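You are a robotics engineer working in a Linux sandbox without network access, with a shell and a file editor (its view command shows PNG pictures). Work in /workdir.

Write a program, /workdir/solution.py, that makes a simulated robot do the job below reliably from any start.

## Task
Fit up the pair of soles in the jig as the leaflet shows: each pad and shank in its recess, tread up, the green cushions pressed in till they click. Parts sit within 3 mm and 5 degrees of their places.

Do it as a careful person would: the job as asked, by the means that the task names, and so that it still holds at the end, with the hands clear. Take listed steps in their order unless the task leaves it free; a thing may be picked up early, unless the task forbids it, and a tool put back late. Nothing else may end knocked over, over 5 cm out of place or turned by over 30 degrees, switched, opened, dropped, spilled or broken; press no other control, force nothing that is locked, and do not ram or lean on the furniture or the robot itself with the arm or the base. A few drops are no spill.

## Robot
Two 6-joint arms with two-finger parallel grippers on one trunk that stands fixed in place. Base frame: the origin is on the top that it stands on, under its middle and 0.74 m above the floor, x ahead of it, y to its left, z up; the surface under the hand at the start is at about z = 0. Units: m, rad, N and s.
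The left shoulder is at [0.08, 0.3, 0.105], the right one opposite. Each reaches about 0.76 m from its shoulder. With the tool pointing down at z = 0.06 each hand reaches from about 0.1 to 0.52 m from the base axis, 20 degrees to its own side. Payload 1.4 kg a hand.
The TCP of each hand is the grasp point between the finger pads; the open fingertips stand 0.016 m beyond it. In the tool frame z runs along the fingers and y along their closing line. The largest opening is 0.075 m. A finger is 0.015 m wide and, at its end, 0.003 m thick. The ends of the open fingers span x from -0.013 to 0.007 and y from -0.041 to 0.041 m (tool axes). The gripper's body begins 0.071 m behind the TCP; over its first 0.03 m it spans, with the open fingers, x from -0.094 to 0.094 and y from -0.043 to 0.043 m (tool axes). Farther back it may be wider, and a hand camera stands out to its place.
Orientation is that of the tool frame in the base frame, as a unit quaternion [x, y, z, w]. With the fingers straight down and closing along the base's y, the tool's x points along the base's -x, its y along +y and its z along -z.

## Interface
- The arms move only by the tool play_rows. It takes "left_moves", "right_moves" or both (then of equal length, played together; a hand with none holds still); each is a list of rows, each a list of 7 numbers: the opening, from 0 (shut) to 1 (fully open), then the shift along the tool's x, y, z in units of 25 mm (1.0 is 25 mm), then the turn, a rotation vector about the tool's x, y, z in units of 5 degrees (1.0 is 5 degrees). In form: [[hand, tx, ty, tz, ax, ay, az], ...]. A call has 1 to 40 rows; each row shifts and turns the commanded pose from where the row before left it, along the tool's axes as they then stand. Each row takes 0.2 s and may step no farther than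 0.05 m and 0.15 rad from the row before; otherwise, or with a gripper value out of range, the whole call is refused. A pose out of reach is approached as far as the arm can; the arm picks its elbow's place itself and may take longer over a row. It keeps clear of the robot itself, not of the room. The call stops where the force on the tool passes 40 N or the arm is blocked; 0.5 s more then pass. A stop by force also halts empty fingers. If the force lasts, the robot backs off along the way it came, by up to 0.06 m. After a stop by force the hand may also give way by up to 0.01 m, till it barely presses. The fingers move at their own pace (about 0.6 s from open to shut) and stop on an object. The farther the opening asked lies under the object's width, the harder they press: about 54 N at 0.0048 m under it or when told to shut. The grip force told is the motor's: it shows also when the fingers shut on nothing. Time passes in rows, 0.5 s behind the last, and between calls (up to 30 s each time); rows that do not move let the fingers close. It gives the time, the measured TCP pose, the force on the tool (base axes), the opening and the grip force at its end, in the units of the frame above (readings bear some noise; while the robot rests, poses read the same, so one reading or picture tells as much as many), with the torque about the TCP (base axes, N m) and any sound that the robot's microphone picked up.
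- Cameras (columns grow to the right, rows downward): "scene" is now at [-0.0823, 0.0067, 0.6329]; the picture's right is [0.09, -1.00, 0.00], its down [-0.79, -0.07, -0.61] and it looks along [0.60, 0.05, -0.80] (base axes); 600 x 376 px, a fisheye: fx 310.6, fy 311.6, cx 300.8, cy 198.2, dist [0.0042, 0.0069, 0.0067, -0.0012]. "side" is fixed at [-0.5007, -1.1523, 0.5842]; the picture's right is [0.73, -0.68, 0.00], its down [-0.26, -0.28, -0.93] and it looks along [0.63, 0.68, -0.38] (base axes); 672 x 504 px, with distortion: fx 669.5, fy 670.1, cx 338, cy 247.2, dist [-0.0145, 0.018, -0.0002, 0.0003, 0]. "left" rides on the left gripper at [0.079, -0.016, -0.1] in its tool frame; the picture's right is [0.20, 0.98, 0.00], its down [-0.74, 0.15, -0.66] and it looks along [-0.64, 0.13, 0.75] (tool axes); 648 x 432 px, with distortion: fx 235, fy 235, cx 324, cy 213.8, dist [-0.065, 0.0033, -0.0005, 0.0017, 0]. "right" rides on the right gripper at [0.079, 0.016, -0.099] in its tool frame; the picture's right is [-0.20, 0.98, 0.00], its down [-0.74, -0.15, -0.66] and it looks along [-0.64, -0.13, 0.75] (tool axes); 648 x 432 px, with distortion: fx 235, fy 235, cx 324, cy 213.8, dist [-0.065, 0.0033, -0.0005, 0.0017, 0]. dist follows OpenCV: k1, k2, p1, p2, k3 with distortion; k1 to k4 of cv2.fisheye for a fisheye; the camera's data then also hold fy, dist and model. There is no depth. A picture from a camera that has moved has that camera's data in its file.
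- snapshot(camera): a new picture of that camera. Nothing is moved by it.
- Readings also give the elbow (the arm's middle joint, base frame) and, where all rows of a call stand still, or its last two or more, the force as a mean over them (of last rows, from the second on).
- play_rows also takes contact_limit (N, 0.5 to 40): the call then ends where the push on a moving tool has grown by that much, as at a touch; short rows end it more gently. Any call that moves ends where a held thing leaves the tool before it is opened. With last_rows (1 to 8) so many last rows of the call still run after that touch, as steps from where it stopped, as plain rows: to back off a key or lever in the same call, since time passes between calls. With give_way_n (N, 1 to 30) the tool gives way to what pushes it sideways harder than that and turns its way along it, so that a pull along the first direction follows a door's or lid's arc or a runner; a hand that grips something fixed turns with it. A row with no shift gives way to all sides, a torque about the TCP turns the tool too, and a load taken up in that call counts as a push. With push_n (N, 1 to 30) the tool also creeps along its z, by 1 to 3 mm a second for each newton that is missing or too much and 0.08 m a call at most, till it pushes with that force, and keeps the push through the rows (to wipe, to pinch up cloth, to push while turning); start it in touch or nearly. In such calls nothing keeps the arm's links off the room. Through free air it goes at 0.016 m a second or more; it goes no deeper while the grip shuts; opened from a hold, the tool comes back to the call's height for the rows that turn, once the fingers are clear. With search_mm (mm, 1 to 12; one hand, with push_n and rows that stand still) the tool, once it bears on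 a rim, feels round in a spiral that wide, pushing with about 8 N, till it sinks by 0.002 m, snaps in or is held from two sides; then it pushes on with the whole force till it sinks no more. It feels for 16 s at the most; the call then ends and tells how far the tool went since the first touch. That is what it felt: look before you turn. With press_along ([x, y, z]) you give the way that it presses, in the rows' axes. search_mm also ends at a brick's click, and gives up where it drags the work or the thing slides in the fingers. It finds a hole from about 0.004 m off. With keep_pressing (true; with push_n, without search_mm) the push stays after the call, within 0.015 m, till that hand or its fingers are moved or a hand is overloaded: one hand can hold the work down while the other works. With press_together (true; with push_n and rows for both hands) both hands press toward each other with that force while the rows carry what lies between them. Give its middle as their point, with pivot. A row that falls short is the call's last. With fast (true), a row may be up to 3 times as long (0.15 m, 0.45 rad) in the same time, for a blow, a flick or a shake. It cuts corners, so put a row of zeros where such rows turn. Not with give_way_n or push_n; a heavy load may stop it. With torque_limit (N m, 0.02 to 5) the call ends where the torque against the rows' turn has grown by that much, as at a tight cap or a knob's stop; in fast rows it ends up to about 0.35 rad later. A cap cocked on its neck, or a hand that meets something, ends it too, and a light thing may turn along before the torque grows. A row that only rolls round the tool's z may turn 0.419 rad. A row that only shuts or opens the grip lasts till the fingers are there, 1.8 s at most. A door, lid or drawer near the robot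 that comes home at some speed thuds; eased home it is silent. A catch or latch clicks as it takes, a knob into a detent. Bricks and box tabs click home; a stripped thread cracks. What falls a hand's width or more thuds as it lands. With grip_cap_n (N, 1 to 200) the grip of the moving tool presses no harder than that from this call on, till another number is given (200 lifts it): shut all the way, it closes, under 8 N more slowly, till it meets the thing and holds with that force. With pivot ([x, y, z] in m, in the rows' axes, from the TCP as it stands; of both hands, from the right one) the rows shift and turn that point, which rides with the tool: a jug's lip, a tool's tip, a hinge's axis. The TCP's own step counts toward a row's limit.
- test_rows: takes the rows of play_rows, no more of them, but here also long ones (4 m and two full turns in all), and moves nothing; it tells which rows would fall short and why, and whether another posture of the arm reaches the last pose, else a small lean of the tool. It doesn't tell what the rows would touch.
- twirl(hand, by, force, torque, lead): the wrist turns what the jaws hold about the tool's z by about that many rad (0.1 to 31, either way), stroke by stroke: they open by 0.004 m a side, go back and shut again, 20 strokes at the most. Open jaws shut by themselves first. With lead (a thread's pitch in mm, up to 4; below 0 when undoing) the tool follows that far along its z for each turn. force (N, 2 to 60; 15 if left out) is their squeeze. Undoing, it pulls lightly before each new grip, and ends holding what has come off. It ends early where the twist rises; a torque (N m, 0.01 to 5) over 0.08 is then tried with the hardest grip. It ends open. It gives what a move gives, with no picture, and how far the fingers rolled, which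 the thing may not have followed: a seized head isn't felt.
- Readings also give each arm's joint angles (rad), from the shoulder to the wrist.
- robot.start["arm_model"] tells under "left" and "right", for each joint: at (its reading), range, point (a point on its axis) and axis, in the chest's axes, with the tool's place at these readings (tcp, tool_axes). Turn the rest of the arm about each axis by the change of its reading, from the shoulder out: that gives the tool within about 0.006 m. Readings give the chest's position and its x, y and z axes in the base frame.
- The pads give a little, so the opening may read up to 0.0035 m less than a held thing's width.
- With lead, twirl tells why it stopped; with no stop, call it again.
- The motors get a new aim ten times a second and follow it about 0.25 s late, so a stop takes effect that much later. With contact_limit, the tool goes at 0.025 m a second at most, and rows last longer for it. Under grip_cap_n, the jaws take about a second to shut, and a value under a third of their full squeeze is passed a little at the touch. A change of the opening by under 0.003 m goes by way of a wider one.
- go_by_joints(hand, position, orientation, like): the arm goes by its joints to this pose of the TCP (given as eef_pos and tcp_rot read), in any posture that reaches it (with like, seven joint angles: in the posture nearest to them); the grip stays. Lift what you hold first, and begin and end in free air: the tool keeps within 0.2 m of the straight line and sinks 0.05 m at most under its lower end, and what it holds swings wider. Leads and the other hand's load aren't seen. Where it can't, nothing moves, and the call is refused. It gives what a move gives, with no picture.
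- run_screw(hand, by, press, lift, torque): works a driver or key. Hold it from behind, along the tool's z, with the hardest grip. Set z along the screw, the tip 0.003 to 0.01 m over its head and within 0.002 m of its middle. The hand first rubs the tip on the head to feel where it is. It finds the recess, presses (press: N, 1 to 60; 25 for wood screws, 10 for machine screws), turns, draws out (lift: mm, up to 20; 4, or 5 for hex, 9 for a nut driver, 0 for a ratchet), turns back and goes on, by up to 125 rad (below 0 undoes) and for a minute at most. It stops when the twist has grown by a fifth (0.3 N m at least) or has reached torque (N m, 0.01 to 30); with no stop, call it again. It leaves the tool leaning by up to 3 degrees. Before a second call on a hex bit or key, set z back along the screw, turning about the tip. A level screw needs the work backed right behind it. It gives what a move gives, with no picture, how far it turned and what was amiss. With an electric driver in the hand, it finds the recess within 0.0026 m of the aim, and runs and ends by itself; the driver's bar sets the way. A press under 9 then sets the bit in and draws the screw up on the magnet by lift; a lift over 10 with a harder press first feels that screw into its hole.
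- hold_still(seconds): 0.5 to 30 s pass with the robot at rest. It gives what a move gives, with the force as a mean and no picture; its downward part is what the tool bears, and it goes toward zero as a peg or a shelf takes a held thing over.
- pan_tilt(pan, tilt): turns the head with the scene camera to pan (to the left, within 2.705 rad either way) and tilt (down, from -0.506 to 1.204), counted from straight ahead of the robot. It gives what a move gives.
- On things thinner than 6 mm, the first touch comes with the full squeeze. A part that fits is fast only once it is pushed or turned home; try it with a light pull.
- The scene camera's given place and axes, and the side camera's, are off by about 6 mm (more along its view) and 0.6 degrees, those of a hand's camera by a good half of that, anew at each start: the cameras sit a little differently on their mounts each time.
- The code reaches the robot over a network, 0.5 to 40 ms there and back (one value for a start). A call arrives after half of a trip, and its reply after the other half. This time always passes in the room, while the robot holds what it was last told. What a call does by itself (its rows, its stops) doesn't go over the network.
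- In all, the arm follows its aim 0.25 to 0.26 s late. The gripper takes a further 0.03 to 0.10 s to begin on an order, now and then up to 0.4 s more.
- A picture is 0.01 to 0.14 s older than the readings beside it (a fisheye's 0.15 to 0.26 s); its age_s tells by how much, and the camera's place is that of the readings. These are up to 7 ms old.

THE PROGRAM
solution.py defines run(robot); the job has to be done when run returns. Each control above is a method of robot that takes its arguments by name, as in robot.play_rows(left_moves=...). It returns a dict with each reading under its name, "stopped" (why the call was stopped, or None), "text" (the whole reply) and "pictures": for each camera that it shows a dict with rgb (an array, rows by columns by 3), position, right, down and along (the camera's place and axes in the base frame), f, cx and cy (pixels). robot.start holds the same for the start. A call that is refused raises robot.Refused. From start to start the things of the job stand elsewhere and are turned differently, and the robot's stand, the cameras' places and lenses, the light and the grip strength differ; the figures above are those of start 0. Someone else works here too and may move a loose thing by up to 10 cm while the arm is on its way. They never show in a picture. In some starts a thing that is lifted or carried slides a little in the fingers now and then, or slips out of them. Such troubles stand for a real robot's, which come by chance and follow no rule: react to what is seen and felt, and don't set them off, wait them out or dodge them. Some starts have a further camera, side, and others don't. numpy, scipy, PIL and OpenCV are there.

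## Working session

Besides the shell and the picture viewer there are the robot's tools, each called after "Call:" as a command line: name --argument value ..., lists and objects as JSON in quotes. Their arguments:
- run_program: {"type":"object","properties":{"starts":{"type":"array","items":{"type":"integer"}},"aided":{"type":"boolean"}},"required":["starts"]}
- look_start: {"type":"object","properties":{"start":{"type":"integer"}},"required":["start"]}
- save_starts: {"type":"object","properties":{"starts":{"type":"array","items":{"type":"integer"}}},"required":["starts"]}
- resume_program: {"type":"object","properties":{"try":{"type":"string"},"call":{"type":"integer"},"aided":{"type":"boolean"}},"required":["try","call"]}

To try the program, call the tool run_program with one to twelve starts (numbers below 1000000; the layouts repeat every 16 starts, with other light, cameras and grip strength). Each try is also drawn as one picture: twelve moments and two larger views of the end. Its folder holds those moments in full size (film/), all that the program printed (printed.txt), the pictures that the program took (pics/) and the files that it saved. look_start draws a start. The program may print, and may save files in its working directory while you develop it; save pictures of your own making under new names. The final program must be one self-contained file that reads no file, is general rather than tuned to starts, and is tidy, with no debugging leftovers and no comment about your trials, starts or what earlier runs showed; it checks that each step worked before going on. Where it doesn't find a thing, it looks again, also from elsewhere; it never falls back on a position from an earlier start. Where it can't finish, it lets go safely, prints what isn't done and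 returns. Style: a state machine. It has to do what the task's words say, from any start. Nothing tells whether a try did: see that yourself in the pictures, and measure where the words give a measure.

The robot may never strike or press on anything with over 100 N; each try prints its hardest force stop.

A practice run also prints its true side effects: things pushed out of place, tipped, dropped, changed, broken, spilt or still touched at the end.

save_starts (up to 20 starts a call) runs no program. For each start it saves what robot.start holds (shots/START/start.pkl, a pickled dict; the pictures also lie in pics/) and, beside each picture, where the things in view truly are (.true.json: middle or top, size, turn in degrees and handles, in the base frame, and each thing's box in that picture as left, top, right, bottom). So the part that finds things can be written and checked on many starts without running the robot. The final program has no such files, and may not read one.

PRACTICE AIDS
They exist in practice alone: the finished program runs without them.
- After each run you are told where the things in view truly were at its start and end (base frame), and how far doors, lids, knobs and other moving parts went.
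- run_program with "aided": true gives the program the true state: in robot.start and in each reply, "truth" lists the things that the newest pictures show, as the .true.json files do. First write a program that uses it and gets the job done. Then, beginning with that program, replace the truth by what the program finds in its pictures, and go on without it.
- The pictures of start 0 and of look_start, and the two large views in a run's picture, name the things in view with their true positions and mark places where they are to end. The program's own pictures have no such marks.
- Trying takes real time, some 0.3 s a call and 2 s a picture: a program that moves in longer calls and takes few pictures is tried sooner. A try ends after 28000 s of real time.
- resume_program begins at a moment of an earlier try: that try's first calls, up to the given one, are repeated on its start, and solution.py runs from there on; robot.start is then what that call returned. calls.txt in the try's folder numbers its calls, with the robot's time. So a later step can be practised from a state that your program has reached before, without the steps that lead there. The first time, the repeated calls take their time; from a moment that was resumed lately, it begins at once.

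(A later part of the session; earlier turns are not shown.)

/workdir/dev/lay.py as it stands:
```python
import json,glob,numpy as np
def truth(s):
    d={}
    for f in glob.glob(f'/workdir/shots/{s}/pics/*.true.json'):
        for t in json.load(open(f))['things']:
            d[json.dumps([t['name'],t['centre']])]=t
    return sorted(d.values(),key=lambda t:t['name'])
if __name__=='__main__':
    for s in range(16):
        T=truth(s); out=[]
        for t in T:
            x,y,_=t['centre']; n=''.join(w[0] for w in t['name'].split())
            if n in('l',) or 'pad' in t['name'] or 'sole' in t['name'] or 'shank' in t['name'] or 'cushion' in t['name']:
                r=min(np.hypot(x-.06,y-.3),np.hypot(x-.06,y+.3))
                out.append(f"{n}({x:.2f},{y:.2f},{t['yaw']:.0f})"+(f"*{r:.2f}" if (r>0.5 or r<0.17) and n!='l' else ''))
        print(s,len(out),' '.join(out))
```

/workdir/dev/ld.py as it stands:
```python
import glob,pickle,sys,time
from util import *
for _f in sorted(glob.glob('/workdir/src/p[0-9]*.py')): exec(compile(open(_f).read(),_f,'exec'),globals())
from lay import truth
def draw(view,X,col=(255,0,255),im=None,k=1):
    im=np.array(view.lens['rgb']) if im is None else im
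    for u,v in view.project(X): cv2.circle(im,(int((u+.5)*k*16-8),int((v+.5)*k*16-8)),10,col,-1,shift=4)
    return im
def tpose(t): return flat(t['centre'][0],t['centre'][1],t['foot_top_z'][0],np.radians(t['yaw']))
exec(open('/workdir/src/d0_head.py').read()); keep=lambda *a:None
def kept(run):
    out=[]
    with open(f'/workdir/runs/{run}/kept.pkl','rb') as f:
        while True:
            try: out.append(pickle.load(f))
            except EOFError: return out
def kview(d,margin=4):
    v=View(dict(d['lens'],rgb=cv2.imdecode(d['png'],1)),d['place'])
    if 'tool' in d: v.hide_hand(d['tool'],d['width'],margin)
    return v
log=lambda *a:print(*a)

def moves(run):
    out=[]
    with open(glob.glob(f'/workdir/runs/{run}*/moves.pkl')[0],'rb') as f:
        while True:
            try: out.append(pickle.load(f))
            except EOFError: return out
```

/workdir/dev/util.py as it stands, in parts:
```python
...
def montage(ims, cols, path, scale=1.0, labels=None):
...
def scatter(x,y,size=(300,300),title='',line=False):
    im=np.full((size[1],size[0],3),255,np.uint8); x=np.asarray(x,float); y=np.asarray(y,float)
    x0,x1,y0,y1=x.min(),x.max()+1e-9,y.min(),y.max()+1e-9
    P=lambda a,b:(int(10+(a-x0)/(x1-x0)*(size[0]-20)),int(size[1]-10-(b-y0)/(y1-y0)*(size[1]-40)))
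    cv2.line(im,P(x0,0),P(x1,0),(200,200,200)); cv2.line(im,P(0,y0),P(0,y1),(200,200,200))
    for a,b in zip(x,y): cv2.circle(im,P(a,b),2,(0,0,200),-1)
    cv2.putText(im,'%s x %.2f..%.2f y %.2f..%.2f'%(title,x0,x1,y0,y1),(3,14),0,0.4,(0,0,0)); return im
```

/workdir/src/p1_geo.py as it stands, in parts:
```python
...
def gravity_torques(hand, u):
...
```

```bash
cd /workdir/dev; cat >> ld.py <<'EOF'

def moves(run):
    out=[]
    with open(glob.glob(f'/workdir/runs/{run}*/moves.pkl')[0],'rb') as f:
        while True:
            try: out.append(pickle.load(f))
            except EOFError: return out
EOF
cat > z3.py <<'EOF'
from ld import *
M=[m for m in moves('016') if m[1] in('single','all')]
U0=np.array([m[2] for m in M]);U1=np.array([m[6] for m in M]);A=np.array([m[4][-1] for m in M]);single=np.array([m[1]=='single' for m in M])
ims=[]
for sel in (single,~single):
  for j in range(6):
    ims.append(scatter((A-U0)[sel,j]*1e3,(U1-U0)[sel,j]*1e3,(500,330),'j%d'%j))
montage(ims,3,'/workdir/v/a.png')
print(U0[0],gravity_torques('left',U0[0]))
EOF
python z3.py
```

```text
[-0.873   0.792   0.8895  1.4344 -0.0388  0.7781] [ 0.     10.8019  4.9094  0.0067 -0.0081  0.    ]
```

View /workdir/v/a.png

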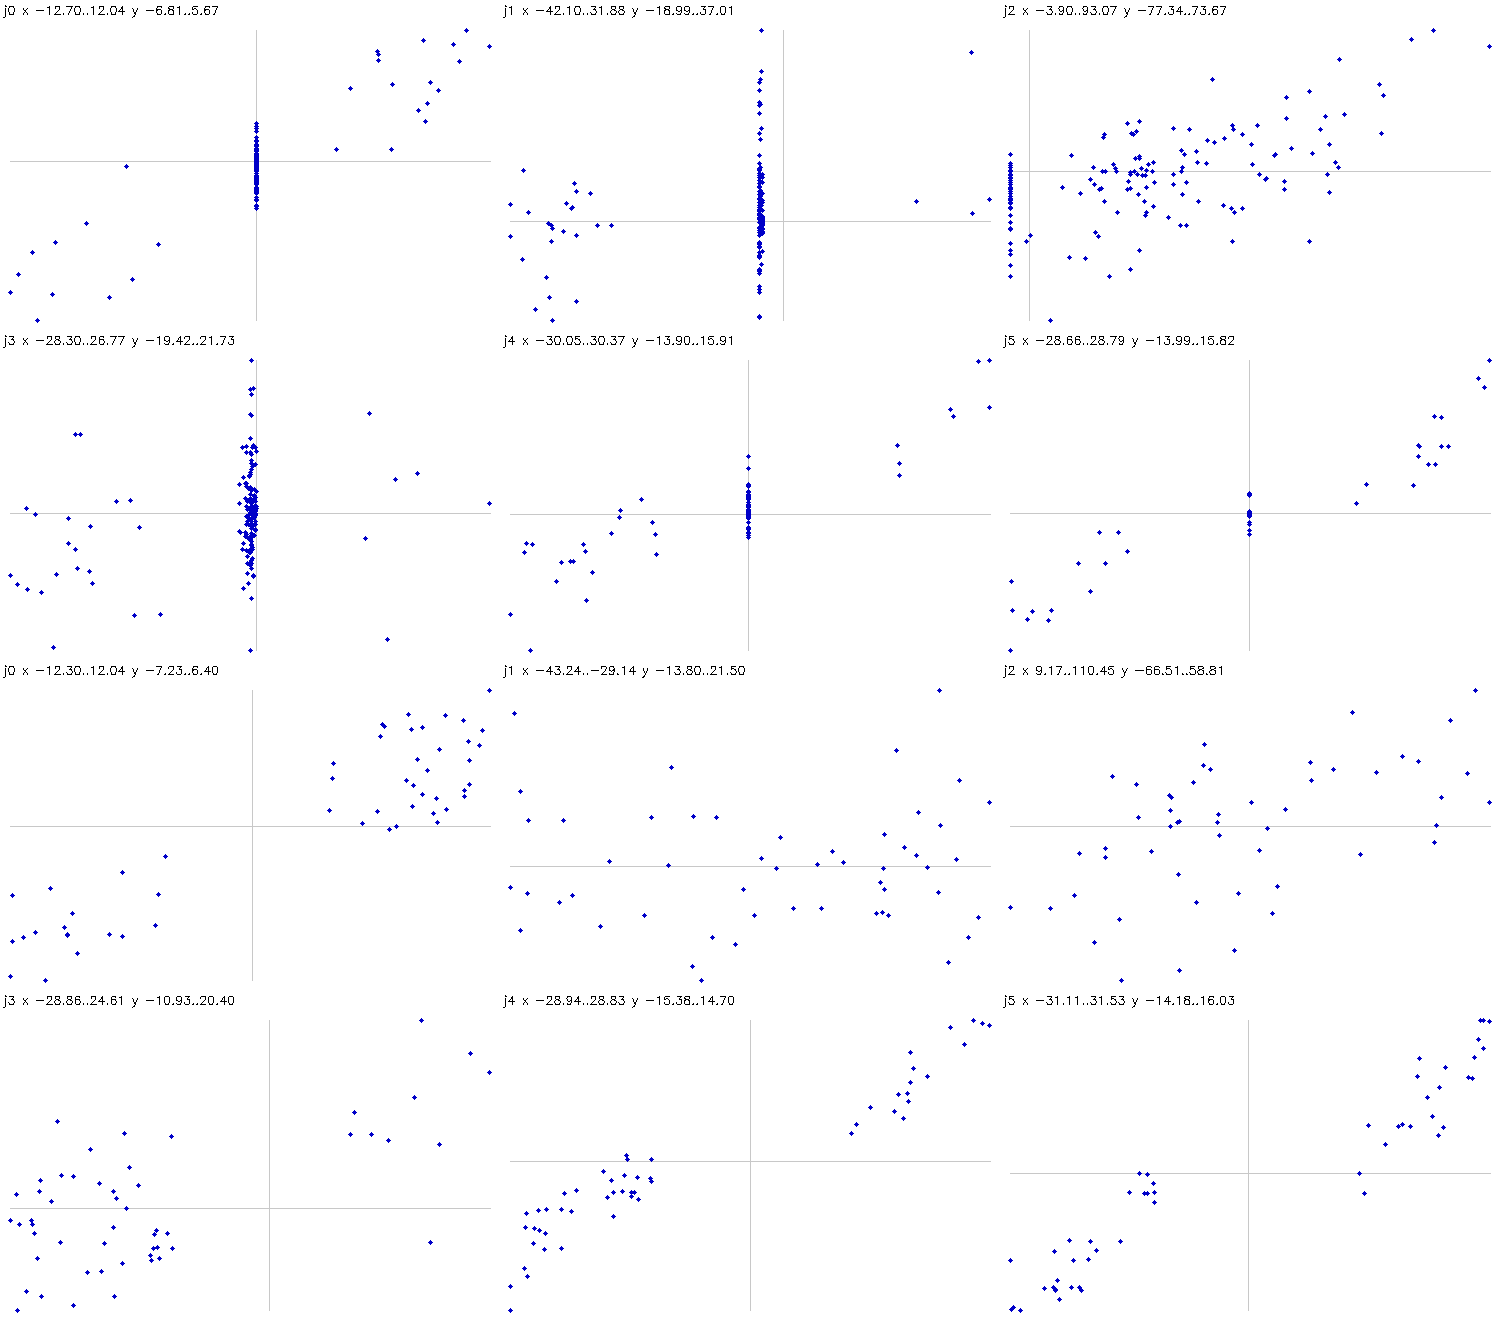

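```bash
cd /workdir/dev; grep -c "take over" ../runs/016*/log.txt; grep '!!' ../runs/016*/log.txt | head -3 | cut -c1-250; cat > z3.py <<'EOF'
from ld import *
np.set_printoptions(precision=1,suppress=True,linewidth=200,formatter={'float':lambda x:'%6.1f'%x})
M=[m for m in moves('016') if m[1] in('single','all')]
u0=M[0][2]
for k,m in enumerate(M[:40]):
    print('%2d'%k,'lead',(m[4][-1]-m[2])*1e3,'moved',(m[6]-m[2])*1e3,'lag',(m[4][-1]-m[6])*1e3)
print([ (m[6]-u0).round(2).tolist() for m in M[::30]])
EOF
python z3.py
```

```text
 0 lead [ -12.2   -3.2   -3.9   -0.3    0.0    0.0] moved [  -4.9   -5.7    0.2   -3.2    0.1   -1.1] lag [  -7.4    2.5   -4.1    2.9   -0.1    1.1]
 1 lead [  -6.7   -3.2   -3.9   -0.2    0.0    0.0] moved [  -0.2    0.6   -4.5    0.2    1.9   -0.0] lag [  -6.5   -3.8    0.6   -0.5   -1.9    0.0]
 2 lead [   6.2   -3.2   -3.9   -0.2    0.0    0.0] moved [   4.8   -1.2    1.9   -0.7   -0.1    0.1] lag [   1.5   -2.0   -5.8    0.4    0.1   -0.1]
 3 lead [   8.3   -3.2   -3.9   -0.2    0.0    0.0] moved [   2.2   -0.2   -0.0    0.1    0.1    0.0] lag [   6.1   -3.0   -3.9   -0.3   -0.1   -0.0]
 4 lead [   0.0  -35.7   -3.9   -0.2    0.0    0.0] moved [  -1.5   -0.7   -9.1    2.4    0.2   -0.0] lag [   1.5  -34.9    5.3   -2.6   -0.2    0.0]
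 5 lead [   0.0   31.9   -3.9   -0.2    0.0    0.0] moved [   1.3    4.3    3.0   -2.3   -2.3   -0.0] lag [  -1.3   27.6   -6.9    2.1    2.3    0.0]
 6 lead [   0.0  -39.2   -3.9   -0.2    0.0    0.0] moved [  -0.5    1.8   -4.9    2.2    1.8   -0.1] lag [   0.5  -41.0    1.1   -2.4   -1.8    0.1]
 7 lead [   0.0   29.2   -3.9   -0.2    0.0    0.0] moved [  -0.3    1.6    4.0   -2.5   -1.4    0.2] lag [   0.3   27.6   -7.9    2.3    1.4   -0.2]
 8 lead [   0.0   -3.2   22.9   -0.2    0.0    0.0] moved [  -0.2    5.4   -2.0    2.4   -0.0   -0.1] lag [   0.2   -8.7   24.9   -2.6    0.0    0.1]
 9 lead [   0.0   -3.2   21.5   -0.2    0.0    0.0] moved [   0.0   -0.2    6.6   -0.3    0.0    0.0] lag [  -0.0   -3.0   14.9    0.0   -0.0   -0.0]
10 lead [   0.0   -3.2   15.4   -0.3    0.0    0.0] moved [   0.1    0.1    0.2    0.1    0.0   -0.0] lag [  -0.1   -3.4   15.3   -0.4   -0.0    0.0]
11 lead [   0.0   -3.2   21.3   -0.3    0.0    0.0] moved [  -0.8    0.4    0.2    2.0   -0.3   -0.1] lag [   0.8   -3.6   21.0   -2.3    0.3    0.1]
12 lead [   0.0   -3.2   -3.9  -23.0    0.0    0.0] moved [  -0.1   -0.3    0.1   -8.7   -0.0   -0.0] lag [   0.1   -3.0   -4.0  -14.3    0.0    0.0]
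13 lead [   0.0   -3.3   -3.9   16.0    0.0    0.0] moved [   0.4   -0.1   -0.2    4.8    0.2    0.1] lag [  -0.4   -3.2   -3.7   11.2   -0.2   -0.1]
14 lead [   0.0   -3.2   -3.9  -28.3    0.0    0.0] moved [  -0.2   -0.2   -2.0   -8.8    1.9   -0.0] lag [   0.2   -3.0   -1.9  -19.5   -1.9    0.0]
15 lead [   0.0   -3.3   -3.9   18.4    0.0    0.0] moved [  -0.5    0.4   -2.1    5.7   -0.2    0.0] lag [   0.5   -3.6   -1.8   12.8    0.2   -0.0]
16 lead [   0.0   -3.3   -3.9   -0.2   18.9    0.0] moved [   0.8    0.0    0.1    0.2    5.3    0.0] lag [  -0.8   -3.3   -4.0   -0.4   13.6   -0.0]
17 lead [   0.0   -3.3   -3.9   -0.2   18.7    0.0] moved [   0.3   -0.1   -3.4   -0.5    7.1    0.1] lag [  -0.3   -3.2   -0.5    0.2   11.6   -0.1]
18 lead [   0.0   -3.3   -3.9   -0.2   30.4    0.0] moved [  -0.2   -0.1   -6.8    3.3   15.9   -0.1] lag [   0.2   -3.2    2.9   -3.5   14.5    0.1]
19 lead [   0.0   -3.3   -3.9   -0.2  -30.0    0.0] moved [  -0.7    0.0    0.3   -1.6  -10.3   -0.1] lag [   0.7   -3.3   -4.2    1.5  -19.7    0.1]
20 lead [   0.0   -3.3   -3.9   -0.2    0.0  -28.7] moved [   0.5    0.3   -1.7    0.2   -1.8  -14.0] lag [  -0.5   -3.5   -2.2   -0.4    1.8  -14.7]
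21 lead [   0.0   -3.3   -3.9   -0.2    0.0   21.4] moved [   0.4   -0.1   -0.1   -0.0    0.1    5.0] lag [  -0.4   -3.1   -3.8   -0.1   -0.1   16.4]
22 lead [   0.0   -3.3   -3.9   -0.2    0.0   23.8] moved [  -0.6    0.0   -0.1   -0.1   -0.2    7.0] lag [   0.6   -3.3   -3.8   -0.0    0.2   16.9]
23 lead [   0.0   -3.3   -3.9   -0.2    0.0  -24.0] moved [   0.1   -0.1  -16.2    6.9    0.0  -11.0] lag [  -0.1   -3.1   12.3   -7.1   -0.0  -13.0]
24 lead [   8.8   -3.3   -3.9   -0.1    0.0    0.0] moved [   2.5   -0.1   -0.3   -1.3    0.2    0.1] lag [   6.3   -3.1   -3.6    1.1   -0.2   -0.1]
25 lead [   4.1   -3.3   -3.9   -0.1    0.0    0.0] moved [   0.5   -0.5   -3.2    1.0    0.2    0.0] lag [   3.6   -2.8   -0.6   -1.1   -0.2   -0.0]
26 lead [ -11.3   -3.3   -3.9   -0.1    0.0    0.0] moved [  -6.8    0.5   -3.4    0.4    1.3   -0.2] lag [  -4.5   -3.7   -0.5   -0.5   -1.3    0.2]
27 lead [   6.3   -3.3   -3.9   -0.1    0.0    0.0] moved [   4.3   -0.2    0.7    1.0    0.5   -0.0] lag [   2.0   -3.0   -4.5   -1.1   -0.5    0.0]
28 lead [   0.0  -26.5   -3.9   -0.1    0.0    0.0] moved [  -0.2   -0.8   -3.2    0.9   -0.1    0.1] lag [   0.2  -25.7   -0.7   -1.0    0.1   -0.1]
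29 lead [   0.0   20.6   -3.9   -0.1    0.0    0.0] moved [   0.1    4.0  -10.3    3.1   -1.9    0.1] lag [  -0.1   16.6    6.4   -3.1    1.9   -0.1]
30 lead [   0.0  -32.5   -3.9   -0.0    0.0    0.0] moved [  -0.2    2.8  -23.0    8.7    1.8   -0.1] lag [   0.2  -35.3   19.1   -8.7   -1.8    0.1]
31 lead [   0.0  -35.5   -3.9   -0.0    0.0    0.0] moved [   0.2   -1.4   -9.3    0.7    0.2   -0.1] lag [  -0.2  -34.1    5.4   -0.7   -0.2    0.1]
32 lead [   0.0   -3.3   23.6   -0.1    0.0    0.0] moved [  -0.7    2.1   -2.2    1.7   -0.3   -0.0] lag [   0.7   -5.4   25.7   -1.8    0.3    0.0]
33 lead [   0.0   -3.3   17.5   -0.1    0.0    0.0] moved [   0.1   -0.2    1.7   -0.3    0.1    0.0] lag [  -0.1   -3.1   15.8    0.2   -0.1   -0.0]
34 lead [   0.0   -3.3   17.5   -0.1    0.0    0.0] moved [   0.0    0.0    0.0    0.0    0.0    0.0] lag [   0.0   -3.3   17.5   -0.1    0.0    0.0]
35 lead [   0.0   -3.3   12.3   -0.1    0.0    0.0] moved [   0.2   -0.7   -4.1    9.2   -0.0   -0.0] lag [  -0.2   -2.5   16.4   -9.3    0.0    0.0]
36 lead [   0.0   -3.3   -3.9  -14.4    0.0    0.0] moved [  -0.2   -0.1  -11.2    1.8   -0.1    0.0] lag [   0.2   -3.2    7.3  -16.2    0.1   -0.0]
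37 lead [   0.0   -3.3   -3.9  -25.4    0.0    0.0] moved [   0.5   -0.3  -15.3   -0.2    0.2    0.1] lag [  -0.5   -2.9   11.4  -25.3   -0.2   -0.1]
38 lead [   0.0   -3.3   -3.9  -13.5    0.0    0.0] moved [   0.7   -0.7  -14.4   -2.0    0.3    0.1] lag [  -0.7   -2.6   10.5  -11.4   -0.3   -0.1]
39 lead [   0.0   -3.3   -3.9  -21.5    0.0    0.0] moved [  -0.5   -0.4   -5.6   -0.8   -0.3    0.1] lag [   0.5   -2.9    1.8  -20.8    0.3   -0.1]
[[-0.0, -0.01, 0.0, -0.0, 0.0, -0.0], [0.0, 0.01, -0.08, 0.02, 0.02, -0.01], [0.0, 0.09, -0.49, 0.04, 0.01, -0.01], [0.0, 0.27, -0.45, 0.02, 0.01, 0.01], [-0.0, 0.29, -0.45, 0.02, 0.03, 0.02], [-0.0, 0.31, -0.48, 0.02, 0.03, 0.01], [0.01, 0.27, -0.51, 0.01, 0.02, -0.01], [-0.01, 0.28, -0.48, 0.02, -0.01, 0.02]]grep: ../runs/016*/log.txt: No such file or directory
grep: ../runs/016*/log.txt: No such file or directory
```

```bash
cd /workdir; ls; ls src dev runs; wc -l src/*.py; cat src/build.sh 2>/dev/null || cat build.sh; cat src/p1_geo.py
```

```text
build.sh
dev
pics
runs
shots
solution.py
src
start0
v
dev:
b1.py
b2.py
b3.py
b4.py
b5.py
b6.py
b7.py
b8.py
b9.py
cal5.pkl
cam.py
drv.py
edge.py
ex1.py
ex2.py
kfit.py
kin.py
lay.py
ld.py
m0.pkl
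m1.pkl
m2.pkl
parts.pkl
sh.py
t_f2.py
t_f3.py
t_fr.py
t_kin.py
util.py
v0.pkl
x0.pkl
x0.py
x1.py
x2.py
x3.py
x4.py
x5.py
x6.py
x7.py
y1.py
y10.py
y11.py
y12.py
y2.py
y3.py
y4.py
y5.py
y6.py
y7.py
y8.py
y9.py
z1.py
z2.py
z3.py

runs:
002_start0
003_start0
004_start0
005_start1
005_start12
005_start4
005_start6
006_start1
006_start13
006_start5
007_start1
008_start1
009_start1
010_start1
011_start1
012_start5
013_start5
014_start5
015_start5
016_start5

src:
d0_head.py
e1.py
e2.py
e3.py
e4.py
e5.py
p1_geo.py
p2_see.py
p3_arm.py
p4_plan.py
p5_job.py
   50 src/d0_head.py
   30 src/e1.py
   61 src/e2.py
   23 src/e3.py
   24 src/e4.py
   15 src/e5.py
  313 src/p1_geo.py
  296 src/p2_see.py
  429 src/p3_arm.py
  147 src/p4_plan.py
  229 src/p5_job.py
 1617 total
#!/bin/bash
# usage: build.sh TAIL [run call]   |   build.sh final
cd /workdir/src
if [ "$1" = final ]; then cat p[0-9]*.py | grep -v '#DEV' > ../solution.py
else cat p[0-9]*.py d0_head.py "$1" > ../solution.py
  if [ -n "$2" ]; then echo "RESUME = ('$2', $3)" >> ../solution.py; else echo "RESUME = None" >> ../solution.py; fi
fi
python -c "compile(open('/workdir/solution.py').read(),'s','exec')" && wc -l ../solution.py
"""Fits up a pair of soles in their jig: midsoles, then shanks and cushions, then pads.

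The head camera surveys the table. Each arm is then calibrated on the jig with its hand camera. Every item goes
through the states FIND, PLAN, PICK, PLACE and CHECK, and is fetched or set down on the way where one grip
cannot take it to its place. Units are m, rad and N; a pose is a 4 x 4 matrix in the base frame.
"""
import itertools

import cv2
import numpy as np
from scipy.interpolate import CubicSpline
from scipy.ndimage import map_coordinates
from scipy.spatial.transform import Rotation

# ---------------------------------------------------------------------------------------------- rigid motions

UP = np.array([0.0, 0.0, 1.0])


def rx(a):
    c, s = np.cos(a), np.sin(a)
    return np.array([[1, 0, 0], [0, c, -s], [0, s, c]])


def ry(a):
    c, s = np.cos(a), np.sin(a)
    return np.array([[c, 0, s], [0, 1, 0], [-s, 0, c]])


def rz(a):
    c, s = np.cos(a), np.sin(a)
    return np.array([[c, -s, 0], [s, c, 0], [0, 0, 1]])


def rotvec(R):
    return Rotation.from_matrix(R).as_rotvec()


def rotmat(v):
    return cv2.Rodrigues(np.asarray(v, float))[0]


def pose(R, p):
    T = np.eye(4)
    T[:3, :3], T[:3, 3] = R, p
    return T


def flat(x, y, z=0.0, yaw=0.0):
    return pose(rz(yaw), [x, y, z])


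def inv(T):
    return pose(T[:3, :3].T, -T[:3, :3].T @ T[:3, 3])


def apply(T, X):
    return X @ T[:3, :3].T + T[:3, 3]


def step(v):
    """The pose of a shift v[:3] and a turn v[3:]."""
    return pose(rotmat(v[3:]), v[:3])


def gap(A, B):
    """The shift and turn that lead from pose A to pose B, in A's axes."""
    D = inv(A) @ B
    return np.r_[D[:3, 3], rotvec(D[:3, :3])]


def raised(T, dz):
    return flat(0, 0, dz) @ T


def heading(T):
    return np.arctan2(T[1, 0] - T[0, 1], T[0, 0] + T[1, 1])


def wrap(a):
    return (a + np.pi) % (2 * np.pi) - np.pi


def norm(v):
    return np.linalg.norm(v, axis=-1)


def at_height(P, z):
    return np.column_stack([P, np.broadcast_to(z, len(P))])


def jacobian(f, n, eps=1e-5):
    """The value of f at the zero vector of length n, and its derivative there."""
    f0 = f(np.zeros(n))
    return f0, np.column_stack([(f(eps * e) - f0) / eps for e in np.eye(n)])


# --------------------------------------------------------------------------------------------- the arm's links
# Joints are counted as: base yaw, shoulder, elbow, wrist pitch, wrist lean, roll.

SIDE = {"left": 1.0, "right": -1.0}
BASE = {hand: np.array([0.06, 0.3 * s, 0.105]) for hand, s in SIDE.items()}
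SHOULDER_OUT, UPPER_ARM, FOREARM, ELBOW_STRAIGHT, WRIST = 0.02, 0.264, 0.25225, 0.2401, 0.074
HUB = np.array([-0.044, 0.0, -0.1663])
DOWN = np.diag([-1.0, 1.0, -1.0])
JOINT_MIN = np.array([-2.4, -1.45, 0.50, -1.49, -1.45, -2.0])
JOINT_MAX = np.array([2.4, 2.0, 3.0, 1.49, 1.45, 2.0])
TIP, FULL_OPENING = 0.016, 0.075
CAMERA_MOUNT = {hand: pose(Rotation.from_matrix([[0.2026 * s, -0.7388, -0.6428], [0.9793, 0.1529 * s, 0.133 * s],
                                                 [0, -0.6565, 0.7544]]).as_matrix(), [0.0793, -0.0163 * s, -0.1001])
                for hand, s in SIDE.items()}
# Cross-sections of a finger in the tool's frame: z, the range of x, and the range of y beyond half the opening.
FINGER = np.array([[15.4, -4.5, 5.6, 0.2, 2.6], [8.2, -11.7, 6.4, 0.1, 3.4], [-12.8, -29.7, 6.4, 0.9, 7.1],
                   [-32.3, -47.7, 6.4, 2.2, 15.5], [-60.6, -47, 9, 2, 25.1], [-74, -47, 12, 2, 28]]) / 1000
FINGER_RIM = np.array([[np.interp(z, FINGER[::-1, 0], FINGER[::-1, edge]), 0, z]
                       for z in np.linspace(-0.02, FINGER[0, 0], 72) for edge in (1, 2)])


def links(hand, u):
    """Shoulder, elbow, wrist and hub points, the wrist's axes and the tool's pose at joint angles u."""
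    turned = rz(u[0])
    out = turned[:, 0]
    shoulder = BASE[hand] + SHOULDER_OUT * out
    elbow = shoulder + UPPER_ARM * (np.sin(u[1]) * out + np.cos(u[1]) * UP)
    slope = u[1] + u[2] - ELBOW_STRAIGHT
    wrist = elbow + FOREARM * (np.sin(slope) * out + np.cos(slope) * UP)
    axes = turned @ ry(u[1] + u[2] + u[3] - np.pi)
    hub = wrist - WRIST * axes[:, 2]
    R = axes @ rx(u[4]) @ DOWN @ rz(u[5])
    return shoulder, elbow, wrist, hub, axes, pose(R, hub - R @ HUB)


def forward(hand, u):
    return links(hand, u)[-1]


def inverse(hand, T):
    """Joint angles for a tool pose, whatever their limits; None beyond the arm's length."""
    R = T[:3, :3]
    hub = apply(T, HUB) - BASE[hand]
    yaw = np.arctan2(hub[1], hub[0])
    z = rz(-yaw) @ R[:, 2]
    lean, pitch = np.arcsin(np.clip(z[1], -1, 1)), np.arctan2(z[0], -z[2])
    r = np.hypot(hub[0], hub[1]) - SHOULDER_OUT - WRIST * np.sin(pitch)
    h = hub[2] + WRIST * np.cos(pitch)
    c = (r * r + h * h - UPPER_ARM ** 2 - FOREARM ** 2) / (2 * UPPER_ARM * FOREARM)
    if abs(c) > 1:
        return None
    bend = np.arccos(c)
    shoulder = np.arctan2(r, h) - np.arctan2(FOREARM * np.sin(bend), UPPER_ARM + FOREARM * np.cos(bend))
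    elbow = bend + ELBOW_STRAIGHT
    rest = (rz(yaw) @ ry(-pitch) @ rx(lean) @ DOWN).T @ R
    return np.array([yaw, shoulder, elbow, np.pi - pitch - shoulder - elbow, lean, np.arctan2(rest[1, 0], rest[0, 0])])


def within_limits(u):
    return u is not None and bool(np.all(u >= JOINT_MIN) and np.all(u <= JOINT_MAX))


def gravity_torques(hand, u):
    shoulder, elbow, wrist, hub, axes, T = links(hand, u)
    centres = np.array([(shoulder + elbow) / 2, (elbow + wrist) / 2, wrist, hub, hub + T[:3, :3] @ [0.005, 0, 0.06]])
    weights = 9.8 * np.array([1.4, 1.0, 0.4, 0.4, 0.7])
    across = axes[:, 1]

    def about(point, axis, first):
        lever = weights[first:] @ (centres[first:] - point)
        return lever[0] * axis[1] - lever[1] * axis[0]

    return np.array([0, about(shoulder, across, 0), about(elbow, across, 1), about(wrist, across, 3),
                     about(hub, axes[:, 0], 4), 0])


def finger_corners(width, side):
    """The corners of one finger's cross-sections in the tool's frame."""
    return np.array([[[x, side * (width / 2 + y), z] for x in (x0, x1) for y in (y0, y1)]
                     for z, x0, x1, y0, y1 in FINGER])


# ------------------------------------------------------------------------------------------ the things' shapes
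# Outlines of the left midsole and its recesses as x, y pairs in 0.1 mm, y toward the toe; the right one is mirrored.

MIDSOLE_OUTLINE = [
    -95, 1310, -219, 1279, -320, 1200, -394, 1093, -442, 973, -468, 847, -478, 718, -472, 588, -452, 460,
    -408, 338, -355, 220, -306, 101, -255, -19, -217, -142, -212, -271, -240, -397, -275, -522, -312, -646,
    -343, -772, -357, -900, -348, -1029, -298, -1148, -207, -1239, -90, -1294, 38, -1310, 164, -1285, 276, -1222,
    360, -1123, 400, -1001, 402, -872, 387, -743, 371, -614, 365, -485, 360, -356, 356, -226, 370, -98, 401, 28,
    428, 155, 453, 282, 474, 409, 474, 539, 456, 667, 424, 792, 377, 913, 315, 1026, 236, 1129, 142, 1218, 31, 1284]
RECESS_OUTLINES = {
    "shank": [139, 113, 116, 116, 16, 116, -4, 114, -20, 109, -32, 100, -41, 86, -76, 3, -79, -17, -77, -35, -28, -331,
              -24, -345, -17, -358, -8, -367, 5, -373, 32, -376, 100, -376, 120, -374, 131, -370, 141, -363, 149, -353,
              154, -339, 206, -38, 207, -16, 206, -4, 201, 13, 170, 87, 156, 104],
    "cushion": np.column_stack([24 + 156 * np.cos(np.arange(48) * np.pi / 24),
                                -600 + 156 * np.sin(np.arange(48) * np.pi / 24)]),
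    "toe pad": [-365, 1012, -368, 990, -362, 971, -347, 958, -322, 948, 283, 803, 301, 802, 315, 806, 328, 817, 334, 830,
                336, 845, 333, 862, 317, 899, 289, 952, 245, 1022, 217, 1059, 182, 1099, 131, 1150, 65, 1199, 14, 1226,
                -40, 1245, -60, 1249, -85, 1251, -132, 1247, -154, 1242, -180, 1232, -221, 1209, -263, 1173, -303, 1126,
                -338, 1071],
    "inner pad": [-392, 834, -399, 828, -407, 818, -411, 806, -414, 789, -418, 707, -415, 629, -408, 552, -396, 483,
                  -383, 440, -363, 387, -354, 375, -345, 367, -309, 355, -120, 309, -97, 308, -81, 313, -71, 321,
                  -64, 333, -59, 365, -59, 715, -61, 740, -68, 756, -82, 769, -103, 777, -324, 832, -365, 840, -380, 839],
    "outer pad": [93, 718, 82, 709, 74, 696, 71, 681, 69, 657, 69, 311, 70, 294, 75, 280, 82, 270, 91, 262, 124, 250,
                  324, 203, 343, 202, 360, 207, 374, 220, 385, 248, 408, 368, 417, 450, 417, 480, 413, 545, 404, 614,
                  396, 640, 388, 650, 381, 657, 358, 666, 129, 721, 110, 723],
    "heel pad": [342, -912, 337, -898, 326, -885, 313, -878, 296, -875, -256, -874, -268, -877, -279, -883, -289, -893,
                 -295, -905, -298, -927, -296, -984, -284, -1043, -272, -1073, -259, -1098, -243, -1123, -222, -1148,
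                 -179, -1186, -152, -1204, -121, -1220, -96, -1230, -55, -1242, -26, -1248, 12, -1251, 69, -1248,
                 104, -1242, 142, -1230, 192, -1208, 238, -1177, 262, -1155, 278, -1137, 297, -1113, 313, -1085,
                 332, -1036, 342, -977, 344, -932]}
# Grips on the left sole's items: a point on the closing line and that line's direction, in the sole's frame.
GRIPS = {"midsole": [(0.007, -0.0235, 0.0)],
         "shank": [(0.0064, -0.013, np.pi / 2), (0.0064, -0.007, 0.0)],
         "cushion": [(0.0024, -0.060, k * np.pi / 6) for k in range(6)],
         "toe pad": [(-0.0035, 0.105, np.radians(76.5))],
         "inner pad": [(-0.0235, 0.057, np.radians(76.5)), (-0.0235, 0.059, 0.0)],
         "outer pad": [(0.024, 0.0465, 0.0), (0.024, 0.0465, np.radians(76.5))],
         "heel pad": [(0.0023, -0.106, np.pi / 2)]}
COLOUR = {"shank": "grey", "cushion": "lime", "toe pad": "red", "inner pad": "orange", "outer pad": "blue",
          "heel pad": "black"}
# A part's side as heights in mm, each with how far it stands out there beyond the outline.
PROFILES = {"shank": [(0, 0.6), (7.5, 0.6), (9.7, 0)], "cushion": [(0, 0.4), (7.5, 0.4), (9.7, -1.5)],
            "toe pad": [(0, 0), (8.5, 0), (10.7, -1)], "inner pad": [(0, 0.1), (8.5, 0.1), (10.7, -1.2)],
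            "outer pad": [(0, 0.3), (8, 0.3), (10.7, -0.8)], "heel pad": [(0, -0.1), (8, -0.1), (10.7, -1.2)]}
HANDED = ("midsole", "toe pad", "inner pad", "outer pad")
PARTS = tuple(RECESS_OUTLINES)
JIG_HALF, JIG_TOP, POCKET_X, POCKET_FLOOR, POCKET_PLAY = np.array([0.119, 0.149]), 0.018, 0.0555, 0.010, 0.0009
MIDSOLE_HEIGHT, RECESS_DEPTH, RECESS_PLAY = 0.024, 0.004, 0.0006
LEAFLET_HALF, LEAFLET_LEAN = 0.21, 0.3


class Outline:
    """A closed curve as evenly spaced points with outward normals."""

    def __init__(self, corners, spacing, smooth=False):
        if cv2.contourArea(np.float32(corners * 1000), True) < 0:
            corners = corners[::-1]
        loop = np.vstack([corners, corners[:1]])
        along = np.r_[0, np.cumsum(norm(np.diff(loop, axis=0)))]
        t = np.linspace(0, along[-1], int(along[-1] / spacing), endpoint=False)
        if smooth:
            self.points = CubicSpline(along, loop, bc_type="periodic")(t)
        else:
            self.points = np.column_stack([np.interp(t, along, loop[:, k]) for k in (0, 1)])
        tangent = np.roll(self.points, -1, 0) - np.roll(self.points, 1, 0)
        self.normals = tangent[:, ::-1] * [1, -1] / norm(tangent)[:, None]

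    def grown(self, by):
        return self.points + self.normals * np.reshape(by, (-1, 1))


class Shape:
    """An item of the left (mirror 1) or right (mirror -1) sole. Its frame lies in the middle of its underside."""

    def __init__(self, kind, mirror):
        self.kind, self.mirror = kind, mirror
        self.name = ("left " if mirror > 0 else "right ") + kind
        sole = kind == "midsole"
        corners = np.reshape(MIDSOLE_OUTLINE if sole else RECESS_OUTLINES[kind], (-1, 2)) * [mirror, 1] / 1e4
        middle = np.zeros(2) if sole else (corners.min(0) + corners.max(0)) / 2
        self.outline = Outline(corners - middle, 0.003 if sole else 0.0015, sole)
        if sole:
            self.height = MIDSOLE_HEIGHT
            self.seat = flat(mirror * POCKET_X, 0, POCKET_FLOOR)
            self.recess = self.outline.grown(POCKET_PLAY)
        else:
            self.height = 0.011 if kind.endswith("pad") else 0.010
            self.seat = flat(*middle, MIDSOLE_HEIGHT - RECESS_DEPTH)
            self.recess = self.outline.points
            self.outline.points = self.outline.grown(-RECESS_PLAY)
        self.radius = norm(self.outline.points).max()
        self.grips = [self.centred(np.array([x * mirror, y]) - middle, a * mirror) for x, y, a in GRIPS[kind]]

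    def centred(self, point, angle):
        """The middle, direction and width of the grip along the line through a point."""
        line = np.array([np.cos(angle), np.sin(angle)])
        offsets = self.outline.points - point
        along = (offsets @ line)[np.abs(offsets @ [-line[1], line[0]]) < 0.004]
        return point + line * (along.max() + along.min()) / 2, angle, along.max() - along.min()

    def silhouette(self, eye):
        """The points that bound the item as seen from a place in its frame, and their outward normals."""
        rim = self.outline
        levels = np.array(PROFILES[self.kind]) / 1000
        away = np.sum((rim.points - eye[:2]) * rim.normals, 1) / eye[2]
        z, grow = levels[np.argmax(away[:, None] * levels[:, 0] + levels[:, 1], 1)].T
        return at_height(rim.grown(grow), z), at_height(rim.normals, 0)

    def hull(self):
        points = self.outline.points[::6]
        return np.vstack([at_height(points, 0), at_height(points, self.height)])


SHAPES = {(kind, mirror): Shape(kind, mirror) for kind in ("midsole",) + PARTS for mirror in (1, -1)}


def pocket_edges():
    """The rims of the jig's pockets, with normals that lead from bright to dark."""
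    soles = [SHAPES["midsole", mirror] for mirror in (1, -1)]
    return (np.vstack([at_height(s.recess + s.seat[:2, 3], JIG_TOP) for s in soles]),
            np.vstack([at_height(-s.outline.normals, 0) for s in soles]))


def midsole_edges(mirror, recesses=PARTS):
    """The rims on a midsole's top, with normals that lead from bright to dark."""
    rim = SHAPES["midsole", mirror].outline
    points, normals = [rim.points], [rim.normals]
    for kind in recesses:
        shape = SHAPES[kind, mirror]
        points.append(shape.recess[::2] + shape.seat[:2, 3])
        normals.append(-shape.outline.normals[::2])
    return at_height(np.vstack(points), MIDSOLE_HEIGHT), at_height(np.vstack(normals), 0)
```

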